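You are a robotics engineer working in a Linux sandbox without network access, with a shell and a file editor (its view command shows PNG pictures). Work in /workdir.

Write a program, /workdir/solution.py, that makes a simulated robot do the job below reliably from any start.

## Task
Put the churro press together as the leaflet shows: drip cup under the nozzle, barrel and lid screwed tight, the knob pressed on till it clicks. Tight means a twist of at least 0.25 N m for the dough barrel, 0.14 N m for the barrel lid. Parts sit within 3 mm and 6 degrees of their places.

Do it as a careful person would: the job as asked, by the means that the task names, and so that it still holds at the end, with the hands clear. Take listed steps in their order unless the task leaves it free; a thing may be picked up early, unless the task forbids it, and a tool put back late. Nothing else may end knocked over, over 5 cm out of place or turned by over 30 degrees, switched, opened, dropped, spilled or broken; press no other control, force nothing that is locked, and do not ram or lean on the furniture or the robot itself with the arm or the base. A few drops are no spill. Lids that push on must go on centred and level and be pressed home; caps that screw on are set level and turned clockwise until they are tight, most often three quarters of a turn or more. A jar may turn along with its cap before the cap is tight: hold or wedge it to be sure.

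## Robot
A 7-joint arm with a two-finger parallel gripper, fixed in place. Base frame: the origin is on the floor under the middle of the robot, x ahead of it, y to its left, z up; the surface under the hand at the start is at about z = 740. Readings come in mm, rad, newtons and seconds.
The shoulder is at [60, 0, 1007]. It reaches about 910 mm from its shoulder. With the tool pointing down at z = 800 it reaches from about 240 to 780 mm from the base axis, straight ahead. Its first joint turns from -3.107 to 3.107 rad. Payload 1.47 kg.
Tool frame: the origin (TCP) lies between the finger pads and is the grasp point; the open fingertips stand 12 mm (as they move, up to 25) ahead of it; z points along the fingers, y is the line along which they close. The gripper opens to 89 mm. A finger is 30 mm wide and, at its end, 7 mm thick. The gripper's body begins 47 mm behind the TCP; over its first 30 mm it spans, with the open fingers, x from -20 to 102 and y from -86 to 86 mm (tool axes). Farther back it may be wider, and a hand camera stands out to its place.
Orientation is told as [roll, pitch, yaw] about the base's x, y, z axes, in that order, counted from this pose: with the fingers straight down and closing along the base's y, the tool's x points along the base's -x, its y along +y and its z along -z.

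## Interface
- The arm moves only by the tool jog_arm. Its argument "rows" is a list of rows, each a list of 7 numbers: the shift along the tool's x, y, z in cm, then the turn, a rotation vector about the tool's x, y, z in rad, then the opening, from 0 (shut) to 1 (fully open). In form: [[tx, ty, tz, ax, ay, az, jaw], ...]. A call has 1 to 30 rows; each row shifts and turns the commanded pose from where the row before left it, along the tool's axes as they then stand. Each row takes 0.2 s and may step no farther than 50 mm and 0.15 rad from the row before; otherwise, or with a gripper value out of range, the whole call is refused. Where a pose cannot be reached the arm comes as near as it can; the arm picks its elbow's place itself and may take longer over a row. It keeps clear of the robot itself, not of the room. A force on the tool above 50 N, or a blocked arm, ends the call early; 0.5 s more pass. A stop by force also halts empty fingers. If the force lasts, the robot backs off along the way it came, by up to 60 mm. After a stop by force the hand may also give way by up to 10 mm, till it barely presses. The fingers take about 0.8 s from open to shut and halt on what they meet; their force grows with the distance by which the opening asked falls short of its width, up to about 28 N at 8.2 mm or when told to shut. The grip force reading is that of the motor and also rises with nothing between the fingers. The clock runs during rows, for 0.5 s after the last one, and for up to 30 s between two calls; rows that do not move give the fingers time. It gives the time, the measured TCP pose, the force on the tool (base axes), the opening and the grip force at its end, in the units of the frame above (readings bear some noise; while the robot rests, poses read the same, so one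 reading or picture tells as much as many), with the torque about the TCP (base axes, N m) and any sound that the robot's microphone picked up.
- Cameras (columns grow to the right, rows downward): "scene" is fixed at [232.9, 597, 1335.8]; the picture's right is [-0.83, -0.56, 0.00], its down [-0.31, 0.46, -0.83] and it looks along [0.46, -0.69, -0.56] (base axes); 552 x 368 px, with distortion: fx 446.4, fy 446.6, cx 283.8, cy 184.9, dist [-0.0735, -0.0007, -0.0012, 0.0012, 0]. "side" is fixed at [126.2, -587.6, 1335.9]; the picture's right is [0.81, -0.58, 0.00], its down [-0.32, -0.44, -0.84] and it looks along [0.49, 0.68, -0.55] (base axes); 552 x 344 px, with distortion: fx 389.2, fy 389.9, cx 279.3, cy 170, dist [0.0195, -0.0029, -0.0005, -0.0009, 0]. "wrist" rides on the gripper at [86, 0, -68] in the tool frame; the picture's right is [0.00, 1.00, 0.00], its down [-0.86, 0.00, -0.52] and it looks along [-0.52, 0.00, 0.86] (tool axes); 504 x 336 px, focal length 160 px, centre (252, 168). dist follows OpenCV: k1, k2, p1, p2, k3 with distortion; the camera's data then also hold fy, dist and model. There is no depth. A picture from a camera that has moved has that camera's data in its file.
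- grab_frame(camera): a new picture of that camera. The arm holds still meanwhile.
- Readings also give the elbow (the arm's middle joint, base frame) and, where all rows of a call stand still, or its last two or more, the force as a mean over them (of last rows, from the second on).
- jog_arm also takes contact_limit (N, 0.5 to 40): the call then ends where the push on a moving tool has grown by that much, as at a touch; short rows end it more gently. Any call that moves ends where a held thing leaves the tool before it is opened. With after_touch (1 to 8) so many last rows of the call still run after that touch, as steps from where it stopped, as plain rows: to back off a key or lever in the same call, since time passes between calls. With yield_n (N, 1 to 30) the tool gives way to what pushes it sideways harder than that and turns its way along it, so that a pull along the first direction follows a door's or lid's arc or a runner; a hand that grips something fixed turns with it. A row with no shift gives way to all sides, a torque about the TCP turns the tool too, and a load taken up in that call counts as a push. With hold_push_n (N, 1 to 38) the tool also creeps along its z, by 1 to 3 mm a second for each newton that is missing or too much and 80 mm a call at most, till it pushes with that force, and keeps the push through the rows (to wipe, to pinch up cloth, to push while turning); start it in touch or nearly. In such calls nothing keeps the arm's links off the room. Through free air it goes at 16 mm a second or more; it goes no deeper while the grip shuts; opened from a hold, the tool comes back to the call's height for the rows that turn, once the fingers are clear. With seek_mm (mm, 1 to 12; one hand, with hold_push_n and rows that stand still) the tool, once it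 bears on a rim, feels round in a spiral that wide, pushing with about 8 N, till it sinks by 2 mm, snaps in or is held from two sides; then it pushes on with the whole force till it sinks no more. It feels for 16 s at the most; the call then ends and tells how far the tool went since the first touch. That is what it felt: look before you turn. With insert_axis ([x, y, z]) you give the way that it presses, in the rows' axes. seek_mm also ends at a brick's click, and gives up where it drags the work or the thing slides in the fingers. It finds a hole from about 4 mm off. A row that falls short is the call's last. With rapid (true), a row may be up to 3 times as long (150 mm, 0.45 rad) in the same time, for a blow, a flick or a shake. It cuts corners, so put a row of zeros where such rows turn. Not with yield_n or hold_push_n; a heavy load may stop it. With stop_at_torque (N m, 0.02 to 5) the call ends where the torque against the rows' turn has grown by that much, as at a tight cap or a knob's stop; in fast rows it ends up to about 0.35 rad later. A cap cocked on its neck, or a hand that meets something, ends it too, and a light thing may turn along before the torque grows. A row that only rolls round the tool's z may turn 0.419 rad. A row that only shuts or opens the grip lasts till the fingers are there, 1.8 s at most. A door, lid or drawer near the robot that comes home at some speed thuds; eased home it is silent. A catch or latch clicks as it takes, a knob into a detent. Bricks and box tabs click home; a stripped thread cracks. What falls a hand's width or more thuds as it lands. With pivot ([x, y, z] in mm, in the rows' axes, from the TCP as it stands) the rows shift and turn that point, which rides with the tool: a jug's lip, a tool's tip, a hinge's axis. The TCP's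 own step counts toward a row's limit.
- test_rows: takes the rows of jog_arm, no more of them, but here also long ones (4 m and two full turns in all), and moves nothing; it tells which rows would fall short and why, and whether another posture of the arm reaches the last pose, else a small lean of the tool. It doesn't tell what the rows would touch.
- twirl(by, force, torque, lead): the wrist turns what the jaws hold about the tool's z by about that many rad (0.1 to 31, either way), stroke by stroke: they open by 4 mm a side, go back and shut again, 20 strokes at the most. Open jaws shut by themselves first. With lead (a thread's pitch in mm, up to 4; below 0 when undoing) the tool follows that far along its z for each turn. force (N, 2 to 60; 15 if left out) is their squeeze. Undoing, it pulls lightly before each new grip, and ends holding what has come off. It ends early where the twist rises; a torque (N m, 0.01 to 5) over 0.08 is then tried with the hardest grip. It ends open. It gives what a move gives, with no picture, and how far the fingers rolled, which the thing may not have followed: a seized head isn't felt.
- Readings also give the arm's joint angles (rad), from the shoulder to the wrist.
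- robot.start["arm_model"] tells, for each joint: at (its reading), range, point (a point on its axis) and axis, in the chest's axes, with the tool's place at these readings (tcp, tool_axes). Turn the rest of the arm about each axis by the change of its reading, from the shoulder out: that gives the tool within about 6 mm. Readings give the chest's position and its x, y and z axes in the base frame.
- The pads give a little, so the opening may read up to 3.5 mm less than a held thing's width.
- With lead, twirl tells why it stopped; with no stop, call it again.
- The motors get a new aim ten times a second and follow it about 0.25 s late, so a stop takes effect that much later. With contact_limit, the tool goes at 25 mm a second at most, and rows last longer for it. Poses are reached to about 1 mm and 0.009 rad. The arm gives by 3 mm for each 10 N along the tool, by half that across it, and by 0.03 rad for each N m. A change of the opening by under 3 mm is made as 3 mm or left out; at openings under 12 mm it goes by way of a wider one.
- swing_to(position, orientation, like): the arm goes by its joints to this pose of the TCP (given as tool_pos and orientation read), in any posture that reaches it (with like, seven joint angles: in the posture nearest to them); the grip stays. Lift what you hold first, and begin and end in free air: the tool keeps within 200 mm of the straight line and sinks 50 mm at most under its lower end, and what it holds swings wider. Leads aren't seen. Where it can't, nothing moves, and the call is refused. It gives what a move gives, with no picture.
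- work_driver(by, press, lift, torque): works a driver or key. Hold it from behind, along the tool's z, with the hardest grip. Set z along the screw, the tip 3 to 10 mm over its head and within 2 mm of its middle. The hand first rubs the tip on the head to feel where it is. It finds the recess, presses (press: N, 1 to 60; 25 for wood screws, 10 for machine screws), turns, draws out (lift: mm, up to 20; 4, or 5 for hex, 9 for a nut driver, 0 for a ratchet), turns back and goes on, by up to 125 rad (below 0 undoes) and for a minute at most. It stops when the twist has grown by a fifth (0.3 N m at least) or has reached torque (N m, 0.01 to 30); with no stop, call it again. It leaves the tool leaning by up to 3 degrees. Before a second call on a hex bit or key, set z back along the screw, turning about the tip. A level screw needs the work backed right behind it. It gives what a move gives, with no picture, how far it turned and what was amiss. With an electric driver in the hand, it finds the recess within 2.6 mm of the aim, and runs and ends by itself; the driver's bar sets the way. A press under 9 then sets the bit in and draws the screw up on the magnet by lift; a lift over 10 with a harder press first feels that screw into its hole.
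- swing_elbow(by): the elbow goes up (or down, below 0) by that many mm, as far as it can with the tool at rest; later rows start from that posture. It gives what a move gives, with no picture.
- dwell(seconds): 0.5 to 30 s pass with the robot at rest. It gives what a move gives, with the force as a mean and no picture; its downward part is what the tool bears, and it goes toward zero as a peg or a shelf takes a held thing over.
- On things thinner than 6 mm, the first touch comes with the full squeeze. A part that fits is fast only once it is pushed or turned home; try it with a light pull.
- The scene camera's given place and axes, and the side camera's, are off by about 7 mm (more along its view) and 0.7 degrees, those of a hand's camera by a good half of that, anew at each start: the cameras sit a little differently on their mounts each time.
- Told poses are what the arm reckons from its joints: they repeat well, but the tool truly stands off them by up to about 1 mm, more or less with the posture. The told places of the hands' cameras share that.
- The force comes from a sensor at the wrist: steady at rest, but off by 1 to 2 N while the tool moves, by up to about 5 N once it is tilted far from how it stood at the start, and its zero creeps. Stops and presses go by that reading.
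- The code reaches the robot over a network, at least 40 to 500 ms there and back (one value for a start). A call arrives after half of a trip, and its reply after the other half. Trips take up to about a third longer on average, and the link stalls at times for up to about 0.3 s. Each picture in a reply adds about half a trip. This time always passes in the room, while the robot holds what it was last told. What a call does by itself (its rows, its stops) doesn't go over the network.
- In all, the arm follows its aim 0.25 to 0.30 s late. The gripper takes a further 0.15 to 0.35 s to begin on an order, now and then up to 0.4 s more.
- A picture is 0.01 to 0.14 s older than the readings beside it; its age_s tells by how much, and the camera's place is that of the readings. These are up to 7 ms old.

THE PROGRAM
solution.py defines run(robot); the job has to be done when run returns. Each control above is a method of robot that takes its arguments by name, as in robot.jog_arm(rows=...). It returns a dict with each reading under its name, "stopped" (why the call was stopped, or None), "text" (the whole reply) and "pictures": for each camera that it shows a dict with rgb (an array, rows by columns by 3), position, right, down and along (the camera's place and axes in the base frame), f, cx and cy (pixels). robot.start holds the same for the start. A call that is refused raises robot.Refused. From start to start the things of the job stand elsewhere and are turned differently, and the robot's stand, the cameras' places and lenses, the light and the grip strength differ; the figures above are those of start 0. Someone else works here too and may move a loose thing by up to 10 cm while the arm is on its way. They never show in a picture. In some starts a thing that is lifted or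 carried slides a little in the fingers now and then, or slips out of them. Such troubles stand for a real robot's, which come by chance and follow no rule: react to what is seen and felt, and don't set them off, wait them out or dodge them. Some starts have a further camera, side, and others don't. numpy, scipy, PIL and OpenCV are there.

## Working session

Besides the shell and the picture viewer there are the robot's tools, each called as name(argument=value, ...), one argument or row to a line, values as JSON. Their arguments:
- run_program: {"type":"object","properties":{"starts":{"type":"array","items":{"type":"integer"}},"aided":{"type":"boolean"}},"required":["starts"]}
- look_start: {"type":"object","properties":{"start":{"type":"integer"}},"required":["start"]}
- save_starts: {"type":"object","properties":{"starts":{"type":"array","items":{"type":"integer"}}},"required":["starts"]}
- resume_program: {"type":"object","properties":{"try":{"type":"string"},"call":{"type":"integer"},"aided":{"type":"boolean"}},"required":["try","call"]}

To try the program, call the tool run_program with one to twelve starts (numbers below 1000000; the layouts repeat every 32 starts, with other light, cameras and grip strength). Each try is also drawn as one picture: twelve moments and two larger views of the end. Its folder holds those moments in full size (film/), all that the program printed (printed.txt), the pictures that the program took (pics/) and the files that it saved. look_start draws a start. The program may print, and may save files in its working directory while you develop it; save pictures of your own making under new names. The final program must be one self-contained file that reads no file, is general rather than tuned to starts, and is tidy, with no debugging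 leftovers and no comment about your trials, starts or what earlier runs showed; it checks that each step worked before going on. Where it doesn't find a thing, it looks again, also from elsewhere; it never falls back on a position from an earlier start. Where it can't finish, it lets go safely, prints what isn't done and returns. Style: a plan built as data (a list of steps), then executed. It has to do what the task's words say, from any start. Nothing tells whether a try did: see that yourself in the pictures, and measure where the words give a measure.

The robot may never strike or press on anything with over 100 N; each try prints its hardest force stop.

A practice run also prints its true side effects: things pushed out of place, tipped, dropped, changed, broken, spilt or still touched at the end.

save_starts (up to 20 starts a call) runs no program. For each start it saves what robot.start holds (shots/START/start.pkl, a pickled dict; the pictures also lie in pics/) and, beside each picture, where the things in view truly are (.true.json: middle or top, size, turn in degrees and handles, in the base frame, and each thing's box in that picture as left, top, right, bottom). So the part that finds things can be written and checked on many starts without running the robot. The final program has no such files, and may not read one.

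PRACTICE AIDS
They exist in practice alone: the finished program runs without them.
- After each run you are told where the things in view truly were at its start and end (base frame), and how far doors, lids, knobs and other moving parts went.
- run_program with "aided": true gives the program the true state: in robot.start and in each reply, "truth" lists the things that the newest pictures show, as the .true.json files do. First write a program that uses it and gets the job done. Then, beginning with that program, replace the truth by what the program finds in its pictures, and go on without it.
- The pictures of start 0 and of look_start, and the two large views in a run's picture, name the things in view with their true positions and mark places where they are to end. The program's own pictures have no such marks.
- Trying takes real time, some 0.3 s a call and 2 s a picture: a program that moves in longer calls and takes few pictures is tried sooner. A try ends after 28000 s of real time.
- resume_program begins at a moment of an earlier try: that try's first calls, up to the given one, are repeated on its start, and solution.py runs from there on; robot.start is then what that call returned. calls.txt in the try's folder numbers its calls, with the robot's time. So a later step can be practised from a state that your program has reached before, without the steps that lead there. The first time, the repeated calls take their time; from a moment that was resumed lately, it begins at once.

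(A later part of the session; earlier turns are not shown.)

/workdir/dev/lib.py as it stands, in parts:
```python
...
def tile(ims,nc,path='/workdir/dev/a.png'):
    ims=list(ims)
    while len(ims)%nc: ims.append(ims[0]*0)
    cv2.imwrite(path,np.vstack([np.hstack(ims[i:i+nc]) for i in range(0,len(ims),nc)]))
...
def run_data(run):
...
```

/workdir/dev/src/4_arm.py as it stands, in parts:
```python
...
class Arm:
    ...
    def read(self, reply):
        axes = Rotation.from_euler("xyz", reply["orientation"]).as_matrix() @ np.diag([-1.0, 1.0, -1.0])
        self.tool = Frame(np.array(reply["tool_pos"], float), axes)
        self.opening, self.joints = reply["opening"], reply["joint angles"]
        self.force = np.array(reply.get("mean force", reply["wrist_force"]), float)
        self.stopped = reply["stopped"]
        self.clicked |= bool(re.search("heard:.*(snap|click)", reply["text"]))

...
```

run_program(
  starts=[1,4,10,12],
  aided=true,
)

```text
start 1: the program ran to its end; ended at 380 s after 216 calls; force stops 0; side effects: none; picture: runs/036_start1/film.png
truly, at the start (base frame, mm): press stand middle [635.0, -30.0, 787.0], turned -90.0 degrees; drip cup middle [570.0, -225.0, 753.0], turned -90.0 degrees; star nozzle middle [585.0, 255.0, 753.0], turned -90.0 degrees; sealing ring middle [585.0, 168.0, 755.0], turned -90.0 degrees; plunger middle [705.0, 165.0, 827.0], turned -90.0 degrees; cross handle middle [660.0, -270.0, 753.0], turned -90.0 degrees; dough barrel middle [705.0, 250.0, 799.0], turned -90.0 degrees; barrel lid middle [570.0, -312.0, 753.0], turned -90.0 degrees; top knob middle [727.0, -270.0, 756.0], turned -90.0 degrees; grey spares tray middle [645.0, -270.0, 746.0], turned -90.0 degrees
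truly, at the end (base frame, mm): press stand middle [636.0, -30.0, 787.0], turned -90.0 degrees; drip cup middle [509.0, -109.0, 749.0], turned -93.0 degrees; star nozzle middle [527.0, 90.0, 750.0], turned -48.0 degrees; sealing ring middle [537.0, 161.0, 755.0], turned -91.0 degrees; plunger middle [685.0, 83.0, 753.0], turned -71.0 degrees; cross handle middle [551.0, -109.0, 749.0], turned -84.0 degrees; dough barrel middle [586.0, 154.0, 772.0], turned 129.0 degrees; barrel lid middle [592.0, -51.0, 763.0], turned 66.0 degrees; top knob middle [727.0, -270.0, 756.0], turned -90.0 degrees; grey spares tray middle [645.0, -270.0, 746.0], turned -90.0 degrees; churro press leaflet middle [905.0, 43.0, 873.0], turned -91.0 degrees
barrel [583.  63.] 119 [([639.0, 134.0, 775.0], 97)]
plunger [628.  93.] 219 [([683.0, 97.0, 753.0], 96)]
lid [ 572. -136.] 275 [([591.0, -51.0, 763.0], 180)]
handle [ 542. -101.] 275 []
knob there is no room for the hand
cup [ 510. -107.] 119 []
nozzle [552. 107.] 119 []
ring the sealing ring is not where it was seen
calls 216 pics 77 cpu 37

start 4: the program ran to its end; ended at 306 s after 209 calls; force stops 0; side effects: churro barrel was dropped, not set down; churro lid was dropped, not set down; churro plunger was dropped, not set down; picture: runs/036_start4/film.png
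truly, at the start (base frame, mm): press stand middle [638.0, -31.0, 787.0], turned -90.0 degrees; drip cup middle [564.0, -227.0, 753.0], turned -89.0 degrees; star nozzle middle [572.0, 247.0, 753.0], turned -87.0 degrees; sealing ring middle [578.0, 160.0, 755.0], turned -87.0 degrees; plunger middle [698.0, 164.0, 827.0], turned -87.0 degrees; cross handle middle [655.0, -270.0, 753.0], turned -89.0 degrees; dough barrel middle [693.0, 249.0, 799.0], turned -87.0 degrees; barrel lid middle [566.0, -314.0, 753.0], turned -89.0 degrees; top knob middle [722.0, -269.0, 756.0], turned -89.0 degrees; grey spares tray middle [640.0, -271.0, 746.0], turned -89.0 degrees
truly, at the end (base frame, mm): 
barrel [601.  62.] 119 [([655.0, 154.0, 773.0], 95)]
plunger [588.  67.] 219 [([592.0, 79.0, 823.0], 0)]
lid [ 515. -202.] 275 [([443.0, -202.0, 749.0], 180)]
handle [ 584. -122.] 275 [([572.0, -131.0, 763.0], 179)]
knob [ 644. -126.] 275 [([652.0, -354.0, 756.0], 0)]
cup [ 567. -168.] 119 [([572.0, -185.0, 760.0], 17)]
nozzle [548.  84.] 119 []
ring the fingers met something over the sealing ring
calls 209 pics 68 cpu 30

start 10: the program ran to its end; ended at 247 s after 179 calls; force stops 0; side effects: churro barrel was dropped, not set down; churro lid was dropped, not set down; churro plunger was dropped, not set down; picture: runs/036_start10/film.png
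truly, at the start (base frame, mm): press stand middle [636.0, -30.0, 787.0], turned -90.0 degrees; drip cup middle [570.0, -225.0, 753.0], turned -90.0 degrees; star nozzle middle [578.0, 249.0, 753.0], turned -84.0 degrees; sealing ring middle [587.0, 162.0, 755.0], turned -84.0 degrees; plunger middle [707.0, 171.0, 827.0], turned -84.0 degrees; cross handle middle [660.0, -270.0, 753.0], turned -90.0 degrees; dough barrel middle [698.0, 256.0, 799.0], turned -84.0 degrees; barrel lid middle [570.0, -312.0, 753.0], turned -90.0 degrees; top knob middle [727.0, -270.0, 756.0], turned -90.0 degrees; grey spares tray middle [645.0, -270.0, 746.0], turned -90.0 degrees
truly, at the end (base frame, mm): press stand middle [636.0, -30.0, 787.0], turned -90.0 degrees; drip cup middle [570.0, -228.0, 753.0], turned -94.0 degrees; star nozzle middle [577.0, 79.0, 749.0], turned -38.0 degrees; sealing ring middle [574.0, 160.0, 755.0], turned -86.0 degrees; plunger middle [616.0, 7.0, 760.0], turned 148.0 degrees; cross handle middle [608.0, -145.0, 762.0], turned -130.0 degrees; dough barrel middle [466.0, 141.0, 772.0], turned -78.0 degrees; barrel lid middle [533.0, -210.0, 768.0], turned 130.0 degrees; top knob middle [727.0, -270.0, 756.0], turned -90.0 degrees; grey spares tray middle [645.0, -270.0, 746.0], turned -90.0 degrees; churro press leaflet middle [912.0, -84.0, 873.0], turned -88.0 degrees
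barrel [582. 161.] 119 [([494.0, 141.0, 773.0], 100)]
plunger [592.  85.] 219 [([601.0, -7.0, 760.0], 91)]
lid [ 517. -159.] 275 [([533.0, -209.0, 768.0], 166)]
handle [ 572. -132.] 275 [([607.0, -145.0, 762.0], 1)]
knob there is no room for the hand
cup the fingers met something over the drip cup
nozzle [567.  65.] 119 [([578.0, 80.0, 749.0], 0)]
ring the fingers met something over the sealing ring
calls 179 pics 57 cpu 23

start 12: the program ran to its end; ended at 245 s after 161 calls; force stops 0; side effects: churro barrel on the floor; churro plunger was dropped, not set down; churro nozzle was dropped, not set down; churro lid was dropped, not set down; picture: runs/036_start12/film.png
truly, at the start (base frame, mm): press stand middle [635.0, -30.0, 787.0], turned -90.0 degrees; drip cup middle [570.0, -225.0, 753.0], turned -90.0 degrees; star nozzle middle [590.0, 256.0, 753.0], turned -92.0 degrees; sealing ring middle [586.0, 169.0, 755.0], turned -92.0 degrees; plunger middle [706.0, 161.0, 827.0], turned -92.0 degrees; cross handle middle [660.0, -270.0, 753.0], turned -90.0 degrees; dough barrel middle [709.0, 246.0, 799.0], turned -92.0 degrees; barrel lid middle [570.0, -312.0, 753.0], turned -90.0 degrees; top knob middle [727.0, -270.0, 756.0], turned -90.0 degrees; grey spares tray middle [645.0, -270.0, 746.0], turned -90.0 degrees
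truly, at the end (base frame, mm): press stand middle [636.0, -30.0, 787.0], turned -90.0 degrees; drip cup middle [566.0, -231.0, 753.0], turned -86.0 degrees; star nozzle middle [605.0, 76.0, 749.0], turned -90.0 degrees; sealing ring middle [484.0, 44.0, 743.0], turned -60.0 degrees; plunger middle [545.0, -10.0, 753.0], turned -1.0 degrees; cross handle middle [587.0, -136.0, 763.0], turned -83.0 degrees; dough barrel middle [463.0, 138.0, 25.0], turned -6.0 degrees; barrel lid middle [502.0, -183.0, 758.0], turned -77.0 degrees; top knob middle [727.0, -270.0, 756.0], turned -90.0 degrees; grey spares tray middle [645.0, -270.0, 746.0], turned -90.0 degrees; churro press leaflet middle [915.0, -9.0, 873.0], turned -91.0 degrees
barrel [616.  97.] 119 [([464.0, 138.0, 25.0], 90)]
plunger [572. 102.] 219 [([544.0, -10.0, 753.0], 96)]
lid [ 491. -182.] 275 [([502.0, -183.0, 758.0], 161)]
handle [ 587. -141.] 275 [([585.0, -139.0, 763.0], 1)]
knob there is no room for the hand
cup the fingers met something over the drip cup
nozzle [604.  75.] 119 [([605.0, 76.0, 749.0], 0)]
ring [530.  57.] 119 [([484.0, 44.0, 743.0], 180)]
calls 161 pics 52 cpu 20
```

```bash
cd /workdir && for f in $(grep -l "left the tool" runs/0[1-3]*/log.txt); do echo "-- $f"; grep -B7 -m1 "left the tool" $f | grep -v "PIC\|confirm" | cut -c1-95; done; cat > dev/t.py <<'E'
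exec(open('/workdir/dev/lib.py').read())
ims=[]
for s in (1,4,10,12):
    V,F=run_data(f'036_start{s}'); k=max(i for i,v in enumerate(V) if v is None)
    ov=[v for v in V[k+1:] if abs(v.tool.p[2]-985)<3 and abs(v.tool.p[1])<5 and abs(v.tool.p[0]-570)<5][0]
    ims.append(cv2.resize(ov.raw[20:220,52:452,::-1],None,fx=1.6,fy=1.6,interpolation=cv2.INTER_CUBIC))
tile(ims,2)
E
python dev/t.py
```

```text
-- runs/015_start1/log.txt
#57 jog_1  t115.6 [634.6, -28.3, 895.7] [0.0, 0.014, 3.089] F[-0.1, 0.0, -1.4] o48.8 g27.4  
#59 jog_3  t117.7 [654.4, -29.1, 877.4] [0.004, 0.025, 3.098] F[-0.2, -0.2, -1.3] o48.5 g26.3  
#61 jog_2  t119.8 [652.8, -29.7, 873.6] [-0.003, 0.014, 3.093] F[0.0, 0.1, -0.2] o38.0 g0.4 sto
-- runs/021_start1/log.txt
#77 jog_4  t143.5 [585.0, 167.3, 795.2] [0.004, 0.0, -1.637] F[-0.2, 0.2, 0.0] o70.9 g0.0  
#79 jog_5 {'contact_limit': 5.0} t146.0 [585.1, 167.6, 777.9] [0.004, 0.0, -1.637] F[-0.2, 0.2,
#80 jog_1  t147.7 [585.5, 167.9, 782.7] [0.002, 0.0, -1.637] F[-1.83, -0.72, 4.58] o32.9 g3.3  
#81 jog_3  t148.9 [585.5, 166.9, 799.3] [0.002, 0.0, -1.637] F[-0.5, 0.2, -0.1] o31.9 g0.1 stop
-- runs/022_start1/log.txt
#14 jog_1  t161.4 [585.2, 168.1, 790.2] [0.002, 0.0, -1.573] F[-0.11, -0.01, -0.28] o58.0 g0.1 
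#15 jog_1  t162.6 [585.7, 167.4, 787.8] [-0.001, 0.0, -1.563] F[-0.3, 0.1, -0.2] o58.0 g0.0  
#16 jog_8 {'contact_limit': 3.0} t165.1 [585.8, 167.3, 772.8] [-0.001, 0.0, -1.563] F[-0.2, -0.
#17 jog_1  t166.6 [585.7, 167.4, 773.2] [-0.001, 0.0, -1.563] F[-0.27, -0.09, 0.5] o37.2 g2.5  
#18 jog_3  t168.1 [586.3, 167.6, 787.7] [-0.001, 0.0, -1.563] F[0.2, 0.2, -0.4] o37.2 g3.4  
#19 jog_1  t169.8 [586.2, 167.8, 787.5] [-0.001, 0.0, -1.563] F[-0.11, -0.01, -0.25] o14.8 g0.0
#21 jog_1  t171.0 [586.2, 167.8, 787.5] [-0.001, 0.0, -1.563] F[-0.2, 0.1, -0.2] o0.0 g22.6 sto
-- runs/024_start1/log.txt
#40 jog_9 {'contact_limit': 3.0} t200.0 [585.5, 167.7, 778.1] [0.0, 0.007, -1.571] F[0.0, 0.1, 
#41 jog_1  t201.7 [585.5, 167.7, 778.1] [0.0, 0.007, -1.571] F[-0.23, 0.05, -0.15] o58.3 g0.0  
#42 jog_1  t202.8 [585.0, 167.5, 792.6] [0.0, 0.007, -1.571] F[-0.4, -0.2, -0.1] o58.3 g0.0  
#44 jog_1  t204.5 [585.1, 167.6, 792.4] [-0.002, 0.007, -1.571] F[-0.33, -0.03, -0.08] o58.3 g0
#45 jog_1  t205.6 [586.3, 167.3, 788.4] [0.003, -0.001, -1.571] F[-0.1, 0.1, -0.1] o58.3 g0.1  
#46 jog_7 {'contact_limit': 3.0} t207.9 [586.3, 167.2, 774.6] [0.003, -0.001, -1.571] F[-0.1, 0
#47 jog_1  t210.1 [586.1, 167.3, 776.5] [0.001, -0.001, -1.569] F[-0.71, -0.13, 1.1] o35.5 g4.0
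-- runs/026_start1/log.txt
#172 jog_6  t363.8 [566.9, -245.9, 798.7] [0.002, 0.003, 3.091] F[-0.2, -0.4, 0.1] o80.0 g0.1  
#174 jog_8 {'contact_limit': 5.0} t366.9 [566.9, -246.1, 768.9] [0.002, 0.005, 3.091] F[-0.3, -
#175 jog_2  t368.2 [566.8, -246.1, 768.9] [0.002, 0.005, 3.091] F[-0.3, -0.2, 0.0] o80.0 g0.1  
#176 jog_2  t369.5 [567.7, -245.7, 768.7] [0.002, 0.005, 3.091] F[-0.4, -0.2, 0.1] o80.0 g0.0  
#177 jog_1  t371.8 [567.7, -245.8, 768.8] [0.002, 0.005, 3.091] F[-0.43, -0.26, 0.08] o58.0 g27
#178 jog_3  t373.7 [567.3, -245.5, 793.3] [0.002, 0.005, 3.091] F[-0.4, -0.1, 0.1] o47.1 g0.1 s
-- runs/027_start0/log.txt
#72 jog_4  t108.1 [585.9, 167.2, 796.8] [0.005, 0.0, -1.592] F[-0.4, 0.1, 0.0] o70.7 g0.1  
#74 jog_2  t109.3 [585.6, 166.9, 797.3] [0.007, -0.002, -1.595] F[0.0, 0.0, 0.2] o70.7 g0.0  
#75 jog_2  t110.3 [584.5, 168.7, 796.1] [0.002, 0.005, -1.587] F[0.3, -0.3, 0.1] o70.7 g0.0  
#76 jog_6 {'contact_limit': 5.0} t112.1 [584.7, 169.0, 776.3] [0.002, 0.005, -1.587] F[0.1, 0.5
#77 jog_1  t114.2 [584.6, 168.9, 776.2] [0.002, 0.005, -1.587] F[-0.1, 0.25, 0.69] o47.6 g0.0 s
-- runs/027_start2/log.txt
#235 jog_2  t441.4 [661.4, -327.2, 801.0] [0.002, 0.0, 1.558] F[0.4, 0.2, 0.1] o44.3 g0.1  
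#236 jog_8 {'contact_limit': 5.0} t443.7 [662.0, -327.1, 770.2] [0.002, 0.0, 1.558] F[0.4, -0.1
#237 jog_2  t444.7 [661.9, -327.2, 770.3] [0.002, 0.0, 1.558] F[0.4, -0.1, -0.1] o44.3 g0.2  
#238 jog_1  t446.1 [661.8, -326.6, 770.3] [0.002, 0.0, 1.558] F[0.46, 0.06, -0.29] o22.1 g27.6 
#239 jog_3  t447.4 [661.0, -326.5, 794.9] [0.002, -0.002, 1.558] F[0.2, -0.1, -0.7] o22.1 g28.6
#241 jog_9  t450.0 [636.8, -315.4, 976.9] [-0.005, -0.006, 1.556] F[0.4, -0.1, -0.1] o0.0 g22.2
-- runs/028_start14/log.txt
#103 jog_4  t170.4 [589.2, 165.0, 797.6] [0.0, 0.0, -1.586] F[0.6, 0.3, 0.0] o70.7 g0.0  
#105 jog_2  t171.6 [589.5, 164.0, 797.1] [0.0, 0.0, -1.586] F[-0.1, -0.1, -0.2] o70.7 g0.2  
#106 jog_6 {'contact_limit': 5.0} t173.4 [589.1, 163.5, 775.1] [0.0, 0.0, -1.588] F[0.1, -0.1, 
#107 jog_1  t175.2 [588.8, 163.5, 775.0] [0.0, 0.0, -1.588] F[-0.07, -0.12, 0.81] o38.4 g2.6 st
-- runs/028_start17/log.txt
#80 jog_4  t133.7 [585.2, 216.8, 796.1] [-0.005, 0.002, -1.59] F[-0.3, 0.0, 0.7] o70.8 g0.1  
#82 jog_2  t135.3 [585.2, 218.9, 797.1] [-0.005, 0.002, -1.588] F[-0.4, 0.1, 0.0] o70.8 g0.0  
#83 jog_6 {'contact_limit': 5.0} t137.3 [585.5, 218.3, 775.0] [-0.005, 0.002, -1.588] F[-0.4, 0
#84 jog_1  t139.4 [585.4, 218.6, 776.2] [-0.005, 0.002, -1.588] F[-0.79, 0.03, 0.94] o30.8 g7.8
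-- runs/030_start17/log.txt
#79 jog_4  t133.7 [585.4, 218.6, 796.5] [0.004, 0.005, -1.548] F[0.0, 0.1, 0.1] o70.8 g0.1  
#81 jog_6 {'contact_limit': 5.0} t136.1 [585.2, 218.4, 775.9] [0.004, 0.005, -1.548] F[-0.5, 0.
#82 jog_1  t138.2 [585.6, 218.0, 776.8] [0.006, 0.005, -1.548] F[-0.53, 0.02, 1.04] o37.9 g2.7 
-- runs/030_start7/log.txt
#93 jog_4  t159.2 [579.0, 270.8, 796.1] [-0.004, 0.0, -1.555] F[-0.2, -0.1, 0.5] o71.0 g0.1  
#95 jog_2  t160.7 [578.9, 270.6, 795.7] [-0.004, 0.0, -1.555] F[-0.1, 0.0, 0.1] o71.0 g0.2  
#96 jog_6 {'contact_limit': 5.0} t162.6 [579.5, 270.6, 775.4] [-0.004, 0.0, -1.555] F[0.2, 0.1,
#97 jog_2  t163.7 [578.6, 269.7, 775.4] [-0.004, 0.0, -1.555] F[0.2, 0.0, 0.3] o71.0 g0.0  
#98 jog_1  t166.0 [578.8, 270.0, 775.7] [-0.002, 0.0, -1.555] F[-0.05, -0.12, 1.08] o37.8 g2.9 
```

View /workdir/dev/a.png

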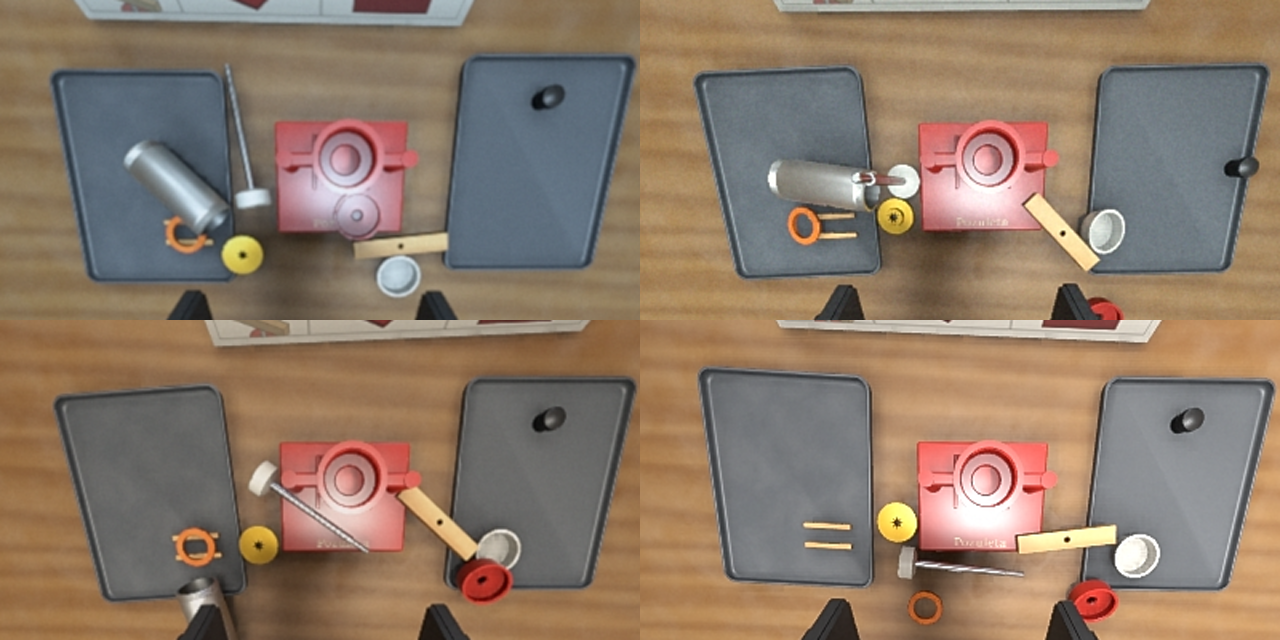

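```bash
cd /workdir && wc -l dev/src/*.py && cat dev/src/1_geometry.py dev/src/2_shapes.py
```

```text
  250 dev/src/1_geometry.py
  113 dev/src/2_shapes.py
  238 dev/src/3_vision.py
  175 dev/src/4_arm.py
  854 dev/src/5_job.py
 1630 total
"""Puts the churro press together, finding its parts with the hand camera.

The job is the list PLAN near the end of this file, and run() works through it.
Lengths are in mm, angles in rad and forces in N; places are in the robot's base frame.
"""
import re
from dataclasses import dataclass, replace
from itertools import product

import cv2
import numpy as np
from scipy.ndimage import gaussian_filter, map_coordinates
from scipy.spatial.transform import Rotation

PI = np.pi
UP = np.array([0.0, 0.0, 1.0])
TABLE = 740.0


# ------------------------------------------------------------------ geometry

def turn(vector):
    return Rotation.from_rotvec(vector).as_matrix()


def heading(angle):
    return np.array([np.cos(angle), np.sin(angle), 0.0])


def wrap(angle, period=2 * PI):
    return (angle + period / 2) % period - period / 2


def length(vectors):
    return np.linalg.norm(vectors, axis=-1)


@dataclass(frozen=True)
class Frame:
    """A place p with axes R (as columns)."""
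    p: np.ndarray
    R: np.ndarray

    @staticmethod
    def upright(p, yaw=0.0):
        return Frame(np.array(p, float), turn(yaw * UP))

    def __call__(self, points):
        return np.asarray(points, float) @ self.R.T + self.p

    def __matmul__(self, other):
        return Frame(self(other.p), self.R @ other.R)

    def local(self, points):
        return (points - self.p) @ self.R

    def inverse(self):
        return Frame(-self.p @ self.R, self.R.T)

    def nudged(self, step):
        """Shifted by step[:3] and turned about its own origin by step[3:] hundredths of a rad."""
        return Frame(self.p + step[:3], turn(step[3:] / 100) @ self.R)

    @property
    def yaw(self):
        return np.arctan2(self.R[1, 0], self.R[0, 0])

    @property
    def tilt(self):
        return np.arccos(np.clip(self.R[2, 2], -1, 1))


def slab(start, way, low, high):
    """The stretch of start + t * way that lies between low and high."""
    way = np.where(np.abs(way) < 1e-9, 1e-9, way)
    a, b = (low - start) / way, (high - start) / way
    return np.minimum(a, b), np.maximum(a, b)


def segment(a, b, spacing):
    count = int(np.clip(length(b - a) / spacing, 3, 36))
    share = (np.arange(count)[:, None] + 0.5) / count
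    return a + share * (b - a), np.tile((b - a) / length(b - a), (count, 1))


def circle(middle, radius, spacing):
    angles = np.linspace(0, 2 * PI, int(np.clip(2 * PI * radius / spacing, 12, 72)), endpoint=False)
    out = np.stack([np.cos(angles), np.sin(angles), 0 * angles], 1)
    return middle + radius * out, np.cross(UP, out)


@dataclass(frozen=True)
class Tube:
    """An upright cylinder, perhaps bored; lines names those of its edges that show in a picture."""
    radius: float
    bottom: float
    top: float
    bore: float = 0.0
    lines: tuple = ("top", "bore", "foot", "sides")
    x: float = 0.0
    y: float = 0.0

    def edges(self, eye, spacing):
        rims = {"top": (self.radius, self.top), "bore": (self.bore, self.top), "foot": (self.radius, self.bottom)}
        found = [circle(np.array([self.x, self.y, z]), radius, spacing)
                 for name, (radius, z) in rims.items() if name in self.lines and radius > 0]
        away = np.hypot(eye[0] - self.x, eye[1] - self.y)
        if "sides" in self.lines and away > 1.2 * self.radius:
            for sign in (-1, 1):
                angle = np.arctan2(eye[1] - self.y, eye[0] - self.x) + sign * np.arccos(self.radius / away)
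                side = self.radius * heading(angle) + (self.x, self.y, 0)
                found.append(segment(side + self.bottom * UP, side + self.top * UP, 1.5 * spacing))
        return found

    def hides(self, points, eye, grow):
        way = eye - points
        first, last = slab(points[:, 2], way[:, 2], self.bottom - grow, self.top + grow)
        first, last = np.maximum(first, 0), np.minimum(last, 1)
        start, way = points[:, :2] - (self.x, self.y), way[:, :2]
        nearest = np.clip(-(start * way).sum(1) / ((way * way).sum(1) + 1e-9), first, last)
        radii = [length(start + t[:, None] * way) for t in (nearest, first, last)]
        return (first < last) & (radii[0] < self.radius + grow) & (np.maximum(*radii[1:]) > self.bore - grow)

    def distance(self, points):
        radial = length(points[..., :2] - (self.x, self.y)) - self.radius
        axial = np.maximum(self.bottom - points[..., 2], points[..., 2] - self.top)
        return np.hypot(np.maximum(radial, 0), np.maximum(axial, 0)) + np.minimum(np.maximum(radial, axial), 0)

    def skin(self):
        heights = np.linspace(self.bottom, self.top, 2 + int((self.top - self.bottom) / 20))
        return np.vstack([circle(np.array([self.x, self.y, z]), self.radius, 14)[0] for z in heights])

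    def face(self):
        """Points on the top face."""
        shares = (0.5,) if self.radius - self.bore < 9 else (0.35, 0.7)
        return np.vstack([circle(np.array([self.x, self.y, self.top]), self.bore + s * (self.radius - self.bore), 5)[0]
                          for s in shares])

    def flank(self):
        return circle(np.array([self.x, self.y, (self.bottom + self.top) / 2]), self.radius, 4)[0]


@dataclass(frozen=True)
class Ball(Tube):
    """A flattened ball that fills a cylinder; the lowest part of its outline does not show."""

    def unit(self, points, grow=0.0):
        half = (self.top - self.bottom) / 2
        return (points - (self.top - half) * UP) / (np.array([self.radius, self.radius, half]) + grow)

    def edges(self, eye, spacing):
        eye, half = self.unit(eye), (self.top - self.bottom) / 2
        axes = Rotation.align_vectors([eye], [UP])[0].as_matrix().T * (self.radius, self.radius, half)
        points, tangents = circle(UP / length(eye), np.sqrt(1 - length(eye) ** -2), spacing / self.radius)
        shows = points @ axes[:, 2] > -0.27 * half
        return [(points[shows] @ axes + (self.top - half) * UP, tangents[shows] @ axes)]

    def hides(self, points, eye, grow):
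        start, way = self.unit(points, grow), self.unit(eye, grow) - self.unit(points, grow)
        nearest = np.clip(-(start * way).sum(1) / (way * way).sum(1), 0, 1)
        return length(start + nearest[:, None] * way) < 1


@dataclass(frozen=True)
class Block:
    """A box, given by its spans along x, y and z."""
    x: tuple
    y: tuple
    z: tuple
    lines: tuple = ("top", "foot")

    @property
    def spans(self):
        return np.sort([self.x, self.y, self.z], 1).T.astype(float)

    @property
    def top(self):
        return max(self.z)

    def outline(self, z, spacing):
        corners = [np.array([self.x[i], self.y[j], z], float) for i, j in ((0, 0), (1, 0), (1, 1), (0, 1))]
        return [segment(corners[k - 1], corners[k], spacing) for k in range(4)]

    def edges(self, eye, spacing):
        return [line for name, z in zip(("foot", "top"), self.z) if name in self.lines
                for line in self.outline(z, spacing)]

    def hides(self, points, eye, grow):
        low, high = self.spans
        first, last = slab(points, eye - points, low - grow, high + grow)
        return np.maximum(first.max(1), 0) < np.minimum(last.min(1), 1)

    def distance(self, points):
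        low, high = self.spans
        out = np.maximum(low - points, points - high)
        return length(np.maximum(out, 0)) + np.minimum(out.max(-1), 0)

    def skin(self):
        low, high = self.spans
        grid = np.array(list(product(*(np.linspace(a, b, 2 + int((b - a) / 13)) for a, b in zip(low, high)))))
        return grid[((grid == low) | (grid == high)).any(1)]

    def face(self):
        low, high = self.spans
        return np.array([[*(low + (u, v, 0) * (high - low))[:2], self.top]
                         for u, v in product(np.linspace(0.1, 0.9, 8), np.linspace(0.15, 0.85, 6))])

    def flank(self):
        return np.vstack([points for points, _ in self.outline(np.mean(self.z), 20)])


@dataclass(frozen=True)
class Rim(Block):
    """The low wall round a tray."""
    WALL = 8

    def hides(self, points, eye, grow):
        return np.zeros(len(points), bool)

    def distance(self, points):
        low, high = self.spans
        inside = np.minimum(points - low, high - points)[..., :2].min(-1)
        return np.maximum(super().distance(points), inside - self.WALL)


@dataclass(frozen=True)
class Mapped:
    """A solid as it looks when it is turned or squashed by a matrix, then shifted."""
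    solid: object
    matrix: np.ndarray
    shift: np.ndarray = 0.0

    def forth(self, points):
        return points @ self.matrix.T + self.shift

    def back(self, points):
        return (points - self.shift) @ np.linalg.inv(self.matrix).T

    def edges(self, eye, spacing):
        return [(self.forth(points), tangents @ self.matrix.T)
                for points, tangents in self.solid.edges(self.back(eye), spacing)]

    def hides(self, points, eye, grow):
        return self.solid.hides(self.back(points), self.back(eye), grow)

    def face(self):
        return self.forth(self.solid.face())

    def flank(self):
        return self.forth(self.solid.flank())


# ------------------------------------------------------------------ the things

# Middle and spread of each colour in (red - green) / sum, (green - blue) / sum and log brightness.
COLOURS = {"red": ((0.29, 0.015, 4.7), (0.14, 0.04, 0.9)), "white": ((0.0, 0.0, 5.35), (0.04, 0.04, 0.55)),
           "brass": ((0.10, 0.22, 4.6), (0.06, 0.06, 0.7)), "orange": ((0.21, 0.135, 4.7), (0.07, 0.04, 0.65)),
           "wood": ((0.04, 0.09, 5.4), (0.045, 0.05, 0.3)), "black": ((0.0, 0.0, 3.6), (0.05, 0.05, 0.7)),
           "steel": ((0.0, 0.0, 5.1), (0.05, 0.05, 0.7)), "slate": ((-0.02, -0.02, 4.7), (0.04, 0.04, 0.6)),
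           "paper": ((0.0, 0.0, 5.2), (0.04, 0.04, 0.4))}


@dataclass(frozen=True)
class Shape:
    """Solids about the middle of a thing's underside. It is searched for by the top face of the first."""
    colour: str
    solids: tuple
    period: float = 0.0      # the turn after which it looks the same again; 0 for round things
    rest: float = 4.0        # height of its underside over the table, as it is laid out
    shiny: bool = False      # glare may take its colour away
    falls: tuple = ()        # the turns from upright, as rotation vectors, with which it may come to rest after a fall

    @property
    def height(self):
        return max(solid.top for solid in self.solids)

    def distance(self, points):
        return np.min([solid.distance(points) for solid in self.solids], 0)

    def skin(self):
        return np.vstack([solid.skin() for solid in self.solids])


ON_SIDE, ON_HEAD = (0, PI / 2, 0), (0, PI, 0)
# The stand's origin lies under its collar; its x axis points to the front, where the cup goes in.
STAND = Shape("red", period=2 * PI, rest=0.0, solids=(
    Block((-49.5, 85.3), (-80, 80), (0, 10.5), lines=("top",)),
    Tube(33, 64, 94, bore=27.5, lines=("top", "bore", "sides")),
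    Tube(33, 64, 91.8, bore=25.3, lines=("bore",)),
    Tube(33, 64, 72, bore=15, lines=()),
    Tube(8, 12, 84, y=60, lines=("top",)),
    Tube(8, 12, 84, y=-60, lines=("top",)),
    Block((-7, 7), (32, 60), (66, 82), lines=()),
    Block((-7, 7), (-60, -32), (66, 82), lines=()),
    Block((-33, 28), (30, 34), (12, 20), lines=()),
    Block((-33, 28), (-34, -30), (12, 20), lines=())))
CUP = Shape("white", (Tube(28, 0, 18, bore=24.8, lines=("top", "bore")), Tube(26, 0, 2, lines=())),
            falls=(ON_HEAD,))
NOZZLE = Shape("brass", (Tube(24.5, 11.5, 18, bore=8, lines=("top", "foot")), Tube(12, 0, 11.5, lines=())),
               falls=((0, 0.75, 0), ON_HEAD))
RING = Shape("orange", (Tube(24.5, 0, 6, bore=16.7),), rest=12.0)
SUNK_RING = Shape("orange", (replace(RING.solids[0], lines=("bore",)),))
BARREL = Shape("steel", (Tube(24.5, 0, 110, bore=21.8),), falls=(ON_SIDE,))
ROD = Shape("steel", (Tube(3.2, 139, 166, lines=("top", "sides")), Tube(4.8, 16, 139, lines=("sides",))))
PLUNGER = Shape("white", (Tube(20.5, 0, 16), *ROD.solids), falls=((0, 1.69, 0),))
LID = Shape("red", (Tube(29, 0, 19, bore=7),), falls=(ON_HEAD,))
HANDLE = Shape("wood", period=PI, falls=((PI / 2, 0, 0),), solids=(
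    Block((-60, 60), (-11, 11), (0, 18)), Tube(6, 0, 17.9, bore=3.9, lines=("bore",))))
KNOB = Shape("black", (Ball(13.3, 6.6, 24.3), Tube(10.8, 0, 8.4, lines=("foot", "sides"))), falls=((0, 1.43, 0),))
TRAY_FLOOR = 4.0
TRAY = Shape("slate", (Rim((-130, 130), (-100, 100), (0, 13), lines=("top",)),), period=PI, rest=0.0)
LEAFLET_FOOT = Shape("paper", (Block((0, 20), (-210, 210), (0, 1), lines=("top",)),), period=PI, rest=0.0)
LEAFLET = Shape("paper", (Block((0, 40), (-215, 215), (0, 320)),))
LEAFLET_LEAN = 0.58


def fingertip(opening):
    """How far the fingertips stand ahead of the TCP."""
    return np.sqrt(55 ** 2 - (opening / 2 - 9) ** 2) - 29.9


def fingers(opening):
    """The fingers with their links, in the tool frame."""
    half, tip = opening / 2, fingertip(opening)
    return [Block((-width, width), (side * half, side * (half + thick)), (tip - far, tip - near), lines=())
            for side in (-1, 1)
            for width, thick, near, far in ((15, 7.5, 0, 18), (15, 14, 18, 42), (12, 26, 42, 62), (12, 42, 62, 95))]


HAND_BODY = (Block((-21, 21), (-50, 50), (-77, -46)), Block((-34, 34), (-52, 52), (-170, -77)),
             Block((-56, -30), (-22, 22), (-130, -80)), Block((20, 85), (-10, 10), (-115, -77)),
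             Block((68, 102), (-18, 18), (-88, -50)))


@dataclass(frozen=True)
class Pads:
    """The outline of the finger pads as the hand camera sees it."""
    opening: float
    LINES = np.array([((11, 0, -2.4), (-11, 0, -2.4)), ((-14, 0, -6), (-14, 0, -34)), ((15, 3, -2.2), (15, 5.5, -2.2)),
                      ((15, 7.7, -4), (15, 7.7, -16)), ((15, 8.8, -22), (15, 8.8, -40))])

    def edges(self, eye, spacing):
        lines = self.LINES + (0, self.opening / 2, fingertip(self.opening))
        return [segment(*(line * (1, side, 1)), spacing) for line in lines for side in (-1, 1)]

    def hides(self, points, eye, grow):
        return np.zeros(len(points), bool)


@dataclass(eq=False)
class Thing:
    name: str
    shape: Shape
    pose: Frame = None

    def distance(self, points):
        return self.shape.distance(self.pose.local(points))

    def covers(self, point):
        """Whether the thing lies over or under a point; the stand's plate is left out, as things may lie on it."""
        x, y, _ = self.pose.local(point)
        solids = self.shape.solids[self.shape is STAND:]
        return any(solid.distance(np.array([x, y, solid.top - 0.5])) < 3 for solid in solids)
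```

```bash
cd /workdir && cat dev/src/3_vision.py
```

```text
# ------------------------------------------------------------------ seeing

SURE = 0.38
# How a thing may be off its supposed pose, as rows for Sight.fit.
ON_LEVEL = np.diag([5, 5, 0, 0, 0, 5])
RESTING = np.diag([5, 5, 1.5, 0, 0, 5])
ANYHOW = np.diag([5, 5, 4, 8, 8, 8])


def camera_frame(picture):
    u, _, v = np.linalg.svd(np.stack([picture[axis] for axis in ("right", "down", "along")], 1))
    return Frame(np.array(picture["position"], float), u @ v)


def likeness(rgb, colour, shade=1.0):
    """How well pixels fit a named colour, from 0 to 1."""
    total = rgb.sum(-1) + 30
    red, green, blue = np.moveaxis(rgb, -1, 0)
    traits = np.stack([(red - green) / total, (green - blue) / total, np.log(shade * total / 3)], -1)
    middle, spread = COLOURS[colour]
    glare = 0.35 * (rgb.max(-1) > 235)
    return np.maximum(np.exp(-0.5 * (((traits - middle) / spread) ** 2).sum(-1)), glare)


class View:
    """A picture of the hand camera; rig is that camera's told pose on the tool."""
    PALM = (30, 0, -47)     # the gripper's body fills the picture below this point of the tool frame

    def __init__(self, picture, rig, opening):
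        self.image = gaussian_filter(picture["rgb"].astype(np.float32), (0.6, 0.6, 0))
        self.focal, self.middle = picture["f"], np.array([picture["cx"], picture["cy"]]) - 0.5
        self.told = camera_frame(picture)
        self.tool = self.told @ rig.inverse()
        self.hand = Thing("fingers", Shape("black", (*fingers(opening), Pads(opening))), self.tool)

    def pixels(self, camera, points):
        seen = camera.local(points)
        return self.middle + self.focal * seen[..., :2] / np.maximum(seen[..., 2:], 1.0)

    def frames(self, camera, points):
        """Which points lie inside the picture."""
        column, row = np.moveaxis(self.pixels(camera, points), -1, 0)
        return ((camera.local(points)[..., 2] > 20) & (row > 4) & (row < self.pixels(camera, self.tool(self.PALM))[1])
                & (column > 4) & (column < self.image.shape[1] - 5))

    def colours(self, pixels):
        where = [pixels[..., 1], pixels[..., 0]]
        return np.stack([map_coordinates(self.image[..., k], where, order=1, mode="nearest") for k in range(3)], -1)

    def edges(self, pixels, normals, reach):
        """Offset (px) of the best colour edge along each normal, and how far it can be trusted (0 to 1)."""
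        grain = max(0.25, reach / 10)
        steps = grain * np.arange(-np.ceil(reach / grain) - 4, np.ceil(reach / grain) + 5)
        colours = self.colours(pixels[:, None] + normals[:, None] * steps[:, None])
        slope, steps = length(colours[:, 4:] - colours[:, :-4]), steps[2:-2]
        peaks = (slope[:, 1:-1] >= slope[:, 2:]) & (slope[:, 1:-1] > slope[:, :-2])
        worth = slope[:, 1:-1] * peaks * np.exp(-(steps[1:-1] / reach) ** 2)
        rows, best = np.arange(len(pixels)), worth.argmax(1) + 1
        before, peak, after = (slope[rows, best + k] for k in (-1, 0, 1))
        between = np.clip(0.5 * (before - after) / np.minimum(before - 2 * peak + after, -1e-6), -1, 1)
        faint = 2.2 + 0.045 * colours.mean((1, 2))
        return steps[best] + grain * between, peaks.any(1) * peak ** 2 / (peak ** 2 + faint ** 2)


class Sight:
    """Finds things in views and measures them by their edges."""

    def __init__(self):
        self.mount = Frame.upright((0, 0, 0))     # where the camera truly sits, in its told frame

    def camera(self, view):
        return view.told @ self.mount

    def visible(self, view, thing, points, others):
        camera = self.camera(view)
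        free = view.frames(camera, points)
        for other in {thing, view.hand, *others} if thing is not view.hand else ():
            local, eye = other.pose.local(points), other.pose.local(camera.p)
            for solid in other.shape.solids:
                free &= ~solid.hides(local, eye, -0.15 if other is thing else 0.6)
        return free

    def match(self, view, thing, others, reach):
        """The thing's visible edge points (in its own frame), each with the edge found next to it."""
        camera = self.camera(view)
        eye = thing.pose.local(camera.p)
        spacing = 3 * length(eye) / view.focal
        points, tangents = (np.vstack(rows) for rows in zip(
            *(line for solid in thing.shape.solids for line in solid.edges(eye, spacing))))
        free = self.visible(view, thing, thing.pose(points), others)
        points, tangents = points[free], tangents[free]
        pixels = view.pixels(camera, thing.pose(points))
        along = view.pixels(camera, thing.pose(points + 0.1 * tangents)) - pixels
        normals = along[:, ::-1] * (1, -1) / (length(along)[:, None] + 1e-9)
        offset, trust = view.edges(pixels, normals, reach)
        return points, normals, pixels + normals * offset[:, None], trust, offset

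    def fit(self, views, freedoms, others=(), mount=None, reaches=(3.5, 2.2, 1.5, 1.2)):
        """Moves things till their edges lie on those in the views.

        freedoms tells for each thing how it may move: six rows of steps as for Frame.nudged, each as
        large as is plausible. With mount, such rows for the camera, that is fitted along with them.
        """
        things = list(freedoms)
        others = {*things, *others}
        starts, mount_start = [thing.pose for thing in things], self.mount
        bases = [*freedoms.values(), np.zeros((6, 6)) if mount is None else mount]
        state = np.zeros((len(bases), 6))
        for reach in reaches:
            matches = [(view, thing, self.match(view, thing, others, reach))
                       for view in views for thing in things + [view.hand] * (mount is not None)]
            for _ in range(3):
                normal, pull = np.eye(state.size), -state.ravel()
                for view, thing, (points, normals, found, trust, _) in matches:
                    camera, pose = self.camera(view), thing.pose
                    seen = camera.local(pose(points))
                    miss = ((view.pixels(camera, pose(points)) - found) * normals).sum(1)
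                    slope = np.c_[normals, -(normals * seen[:, :2]).sum(1) / seen[:, 2]] * view.focal / seen[:, 2:]
                    rows = np.zeros((len(points), *state.shape))
                    rows[:, -1] = -np.c_[slope, np.cross(seen, slope) / 100] @ bases[-1].T
                    if thing in freedoms:
                        way = slope @ camera.R.T
                        rows[:, things.index(thing)] = np.c_[way, np.cross(points @ pose.R.T, way) / 100] @ freedoms[thing].T
                    rows = rows.reshape(-1, state.size)
                    weight = 2 * trust / (1 + (miss / (0.25 * reach)) ** 2)
                    normal += rows.T @ (weight[:, None] * rows)
                    pull = pull - rows.T @ (weight * miss)
                state += np.linalg.solve(normal, pull).reshape(state.shape)
                for thing, start, base, amounts in zip(things, starts, bases, state):
                    thing.pose = start.nudged(amounts @ base)
                self.mount = mount_start.nudged(state[-1] @ bases[-1])

    def support(self, views, thing, others=()):
        """The share of the thing's visible edges that the views bear out; 0 if too little of it shows."""
        matches = [self.match(view, thing, others, 1.2) for view in views]
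        marks = np.concatenate([trust * np.exp(-(offset / 0.7) ** 2) for *_, trust, offset in matches])
        return marks.sum() / max(len(marks), 16)

    def find_mount(self, views):
        """Places the camera on the hand by the outline of the open fingers."""
        tries = []
        for shift in product((-5, 5), (0,), (-12, 0, 12)):
            self.mount = Frame.upright(shift)
            self.fit(views, {}, mount=np.diag([6, 6, 10, 0, 0, 1.0]), reaches=(10, 7, 5, 3, 2))
            tries.append((sum(self.support([view], view.hand) for view in views), self.mount))
        self.mount = max(tries, key=lambda entry: entry[0])[1]

    def tint(self, views, thing, others=()):
        """How well the visible part of the thing's first solid has its colour, in the light or in the hand's shade."""
        solid, marks = thing.shape.solids[0], []
        points = thing.pose(np.vstack([solid.face(), solid.flank()]))
        for view in views:
            rgb = view.colours(view.pixels(self.camera(view), points[self.visible(view, thing, points, others)]))
            shade = 2.0 if length(thing.pose.p - view.tool.p) < 150 else 1.0
            marks.extend(np.maximum(likeness(rgb, thing.shape.colour), likeness(rgb, thing.shape.colour, shade)))
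        return sum(marks) / max(len(marks), 4)

    def guesses(self, views, shape, height, area, count, fall=(0, 0, 0)):
        """The likeliest poses of a shape that rests at a height within an area, by its outline and colour from above."""
        lie, aslant = turn(fall), abs(np.sin(length(fall))) > 0.1
        solids = [Mapped(solid, lie) for solid in shape.solids[:None if aslant else 1]]
        lines = [line for solid in solids for line in solid.edges(1e4 * UP, 1.0) if len(line[0]) > 1]
        outline, tangents = (np.vstack(rows) for rows in zip(*lines))
        shares = np.concatenate([length(np.gradient(points[:, :2], axis=0)).clip(0, 8) for points, _ in lines])
        middle = np.r_[(outline.min(0) + outline.max(0))[:2] / 2, (shape.skin() @ lie.T)[:, 2].min()]
        outline, inside = outline - middle, (solids[0].flank() if aslant else solids[0].face()) - middle
        extent = length(outline[:, :2]).max()
        cell = 2.0 if extent < 70 else 3.0
        size = int(extent / cell) + 2
        level = height + (outline[:, 2].mean() if aslant else outline[:, 2].max())
        grid = np.stack(np.meshgrid(*(np.arange(a - size * cell, b + size * cell, cell) for a, b in zip(*area)),
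                                    [level], indexing="ij"), -1)[:, :, 0]
        maps, cover = 0.0, 0.0
        for view in views:
            camera = self.camera(view)
            rgb = cv2.remap(view.image, view.pixels(camera, grid).astype(np.float32), None, cv2.INTER_LINEAR)
            dx, dy = np.gradient(rgb, axis=(0, 1))
            xx, xy, yy = (gaussian_filter((a * b).sum(-1), 0.8) for a, b in ((dx, dx), (dx, dy), (dy, dy)))
            shown = view.frames(camera, grid)
            traits = [(yy - xx) / (xx + yy + 60), -2 * xy / (xx + yy + 60), likeness(rgb, shape.colour)]
            maps, cover = maps + shown * np.stack(traits), cover + shown
        maps = (maps / np.maximum(cover, 1)).astype(np.float32)

        def average(layer, points, weights):
            kernel = np.zeros((2 * size + 1, 2 * size + 1), np.float32)
            np.add.at(kernel, tuple(np.round(points[:, :2] / cell).astype(int).T + size), weights)
            return cv2.filter2D(maps[layer], -1, kernel)[size:-size, size:-size]

        span = PI if aslant else PI / 2
        yaws = np.arange(-span, span, 2 * cell / extent) if aslant or shape.period else np.zeros(1)
        scores, shares = [], shares / shares.sum()
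        for yaw in yaws:
            axes, angles = turn(yaw * UP).T, 2 * (np.arctan2(tangents[:, 1], tangents[:, 0]) + yaw)
            edge = sum(average(k, outline @ axes, shares * wave(angles)) for k, wave in enumerate((np.cos, np.sin)))
            scores.append(np.maximum(edge, 0) * (0.1 + average(2, inside @ axes, 1 / len(inside))))
        best, which, places = np.max(scores, 0), np.argmax(scores, 0), grid[size:-size, size:-size, :2]
        poses = []
        for _ in range(count):
            peak = np.unravel_index(best.argmax(), best.shape)
            for flip in (0, PI) if shape.period > PI else (0,):
                poses.append(Frame.upright((*places[peak], height), yaws[which[peak]] + flip) @ Frame(-middle, lie))
            best[length(places - places[peak]) < 0.7 * extent] = 0
        return poses

    def merit(self, views, thing, others):
        """How surely the thing is where it is supposed to be; SURE or more if it is."""
        least = 0.8 if thing.shape.shiny else 0.3
        return self.support(views, thing, others) * min(1.0, least + 2 * self.tint(views, thing, others))

    def choose(self, views, thing, others, poses, freedom, reaches):
        """Fits the thing from some poses, the likeliest first, and gives it the best outcome if that is a sure one."""
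        others = [other for other in others if other is not thing]
        best, found = -1.0, None
        for pose in poses:
            guess = replace(thing, pose=pose)
            self.fit(views, {guess: freedom}, others, reaches=reaches)
            merit = self.merit(views, guess, others)
            if merit > best + 0.04:
                best, found = merit, guess.pose
        if best >= SURE:
            thing.pose = found
        return best >= SURE

    def confirm(self, views, thing, others, freedom=RESTING, shifts=(0,)):
        """Refines the thing's pose if it is about where it was supposed to be, or at one of the shifts from there."""
        poses = [Frame(thing.pose.p + shift, thing.pose.R) for shift in shifts]
        return self.choose(views, thing, others, poses, freedom, (5, 3.5, 2.2, 1.5, 1.2))

    def search(self, views, thing, others, area, fallen=False):
        """Looks for the thing anywhere in the area, clear of the others; with fallen also for one that is not upright."""
        poses = self.guesses(views, thing.shape, TABLE + thing.shape.rest, area, 5)
        for fall in thing.shape.falls if fallen else ():
            poses += self.guesses(views, thing.shape, TABLE + TRAY_FLOOR / 2, area, 4, fall)
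        poses = [pose for pose in poses if not any(other.covers(pose.p) for other in others if other is not thing)]
        freedom = ANYHOW if fallen else np.diag([5, 5, 5, 0, 0, 5])
        return self.choose(views, thing, others, poses, freedom, (5, 5, 3.5, 2.2, 1.5))
```

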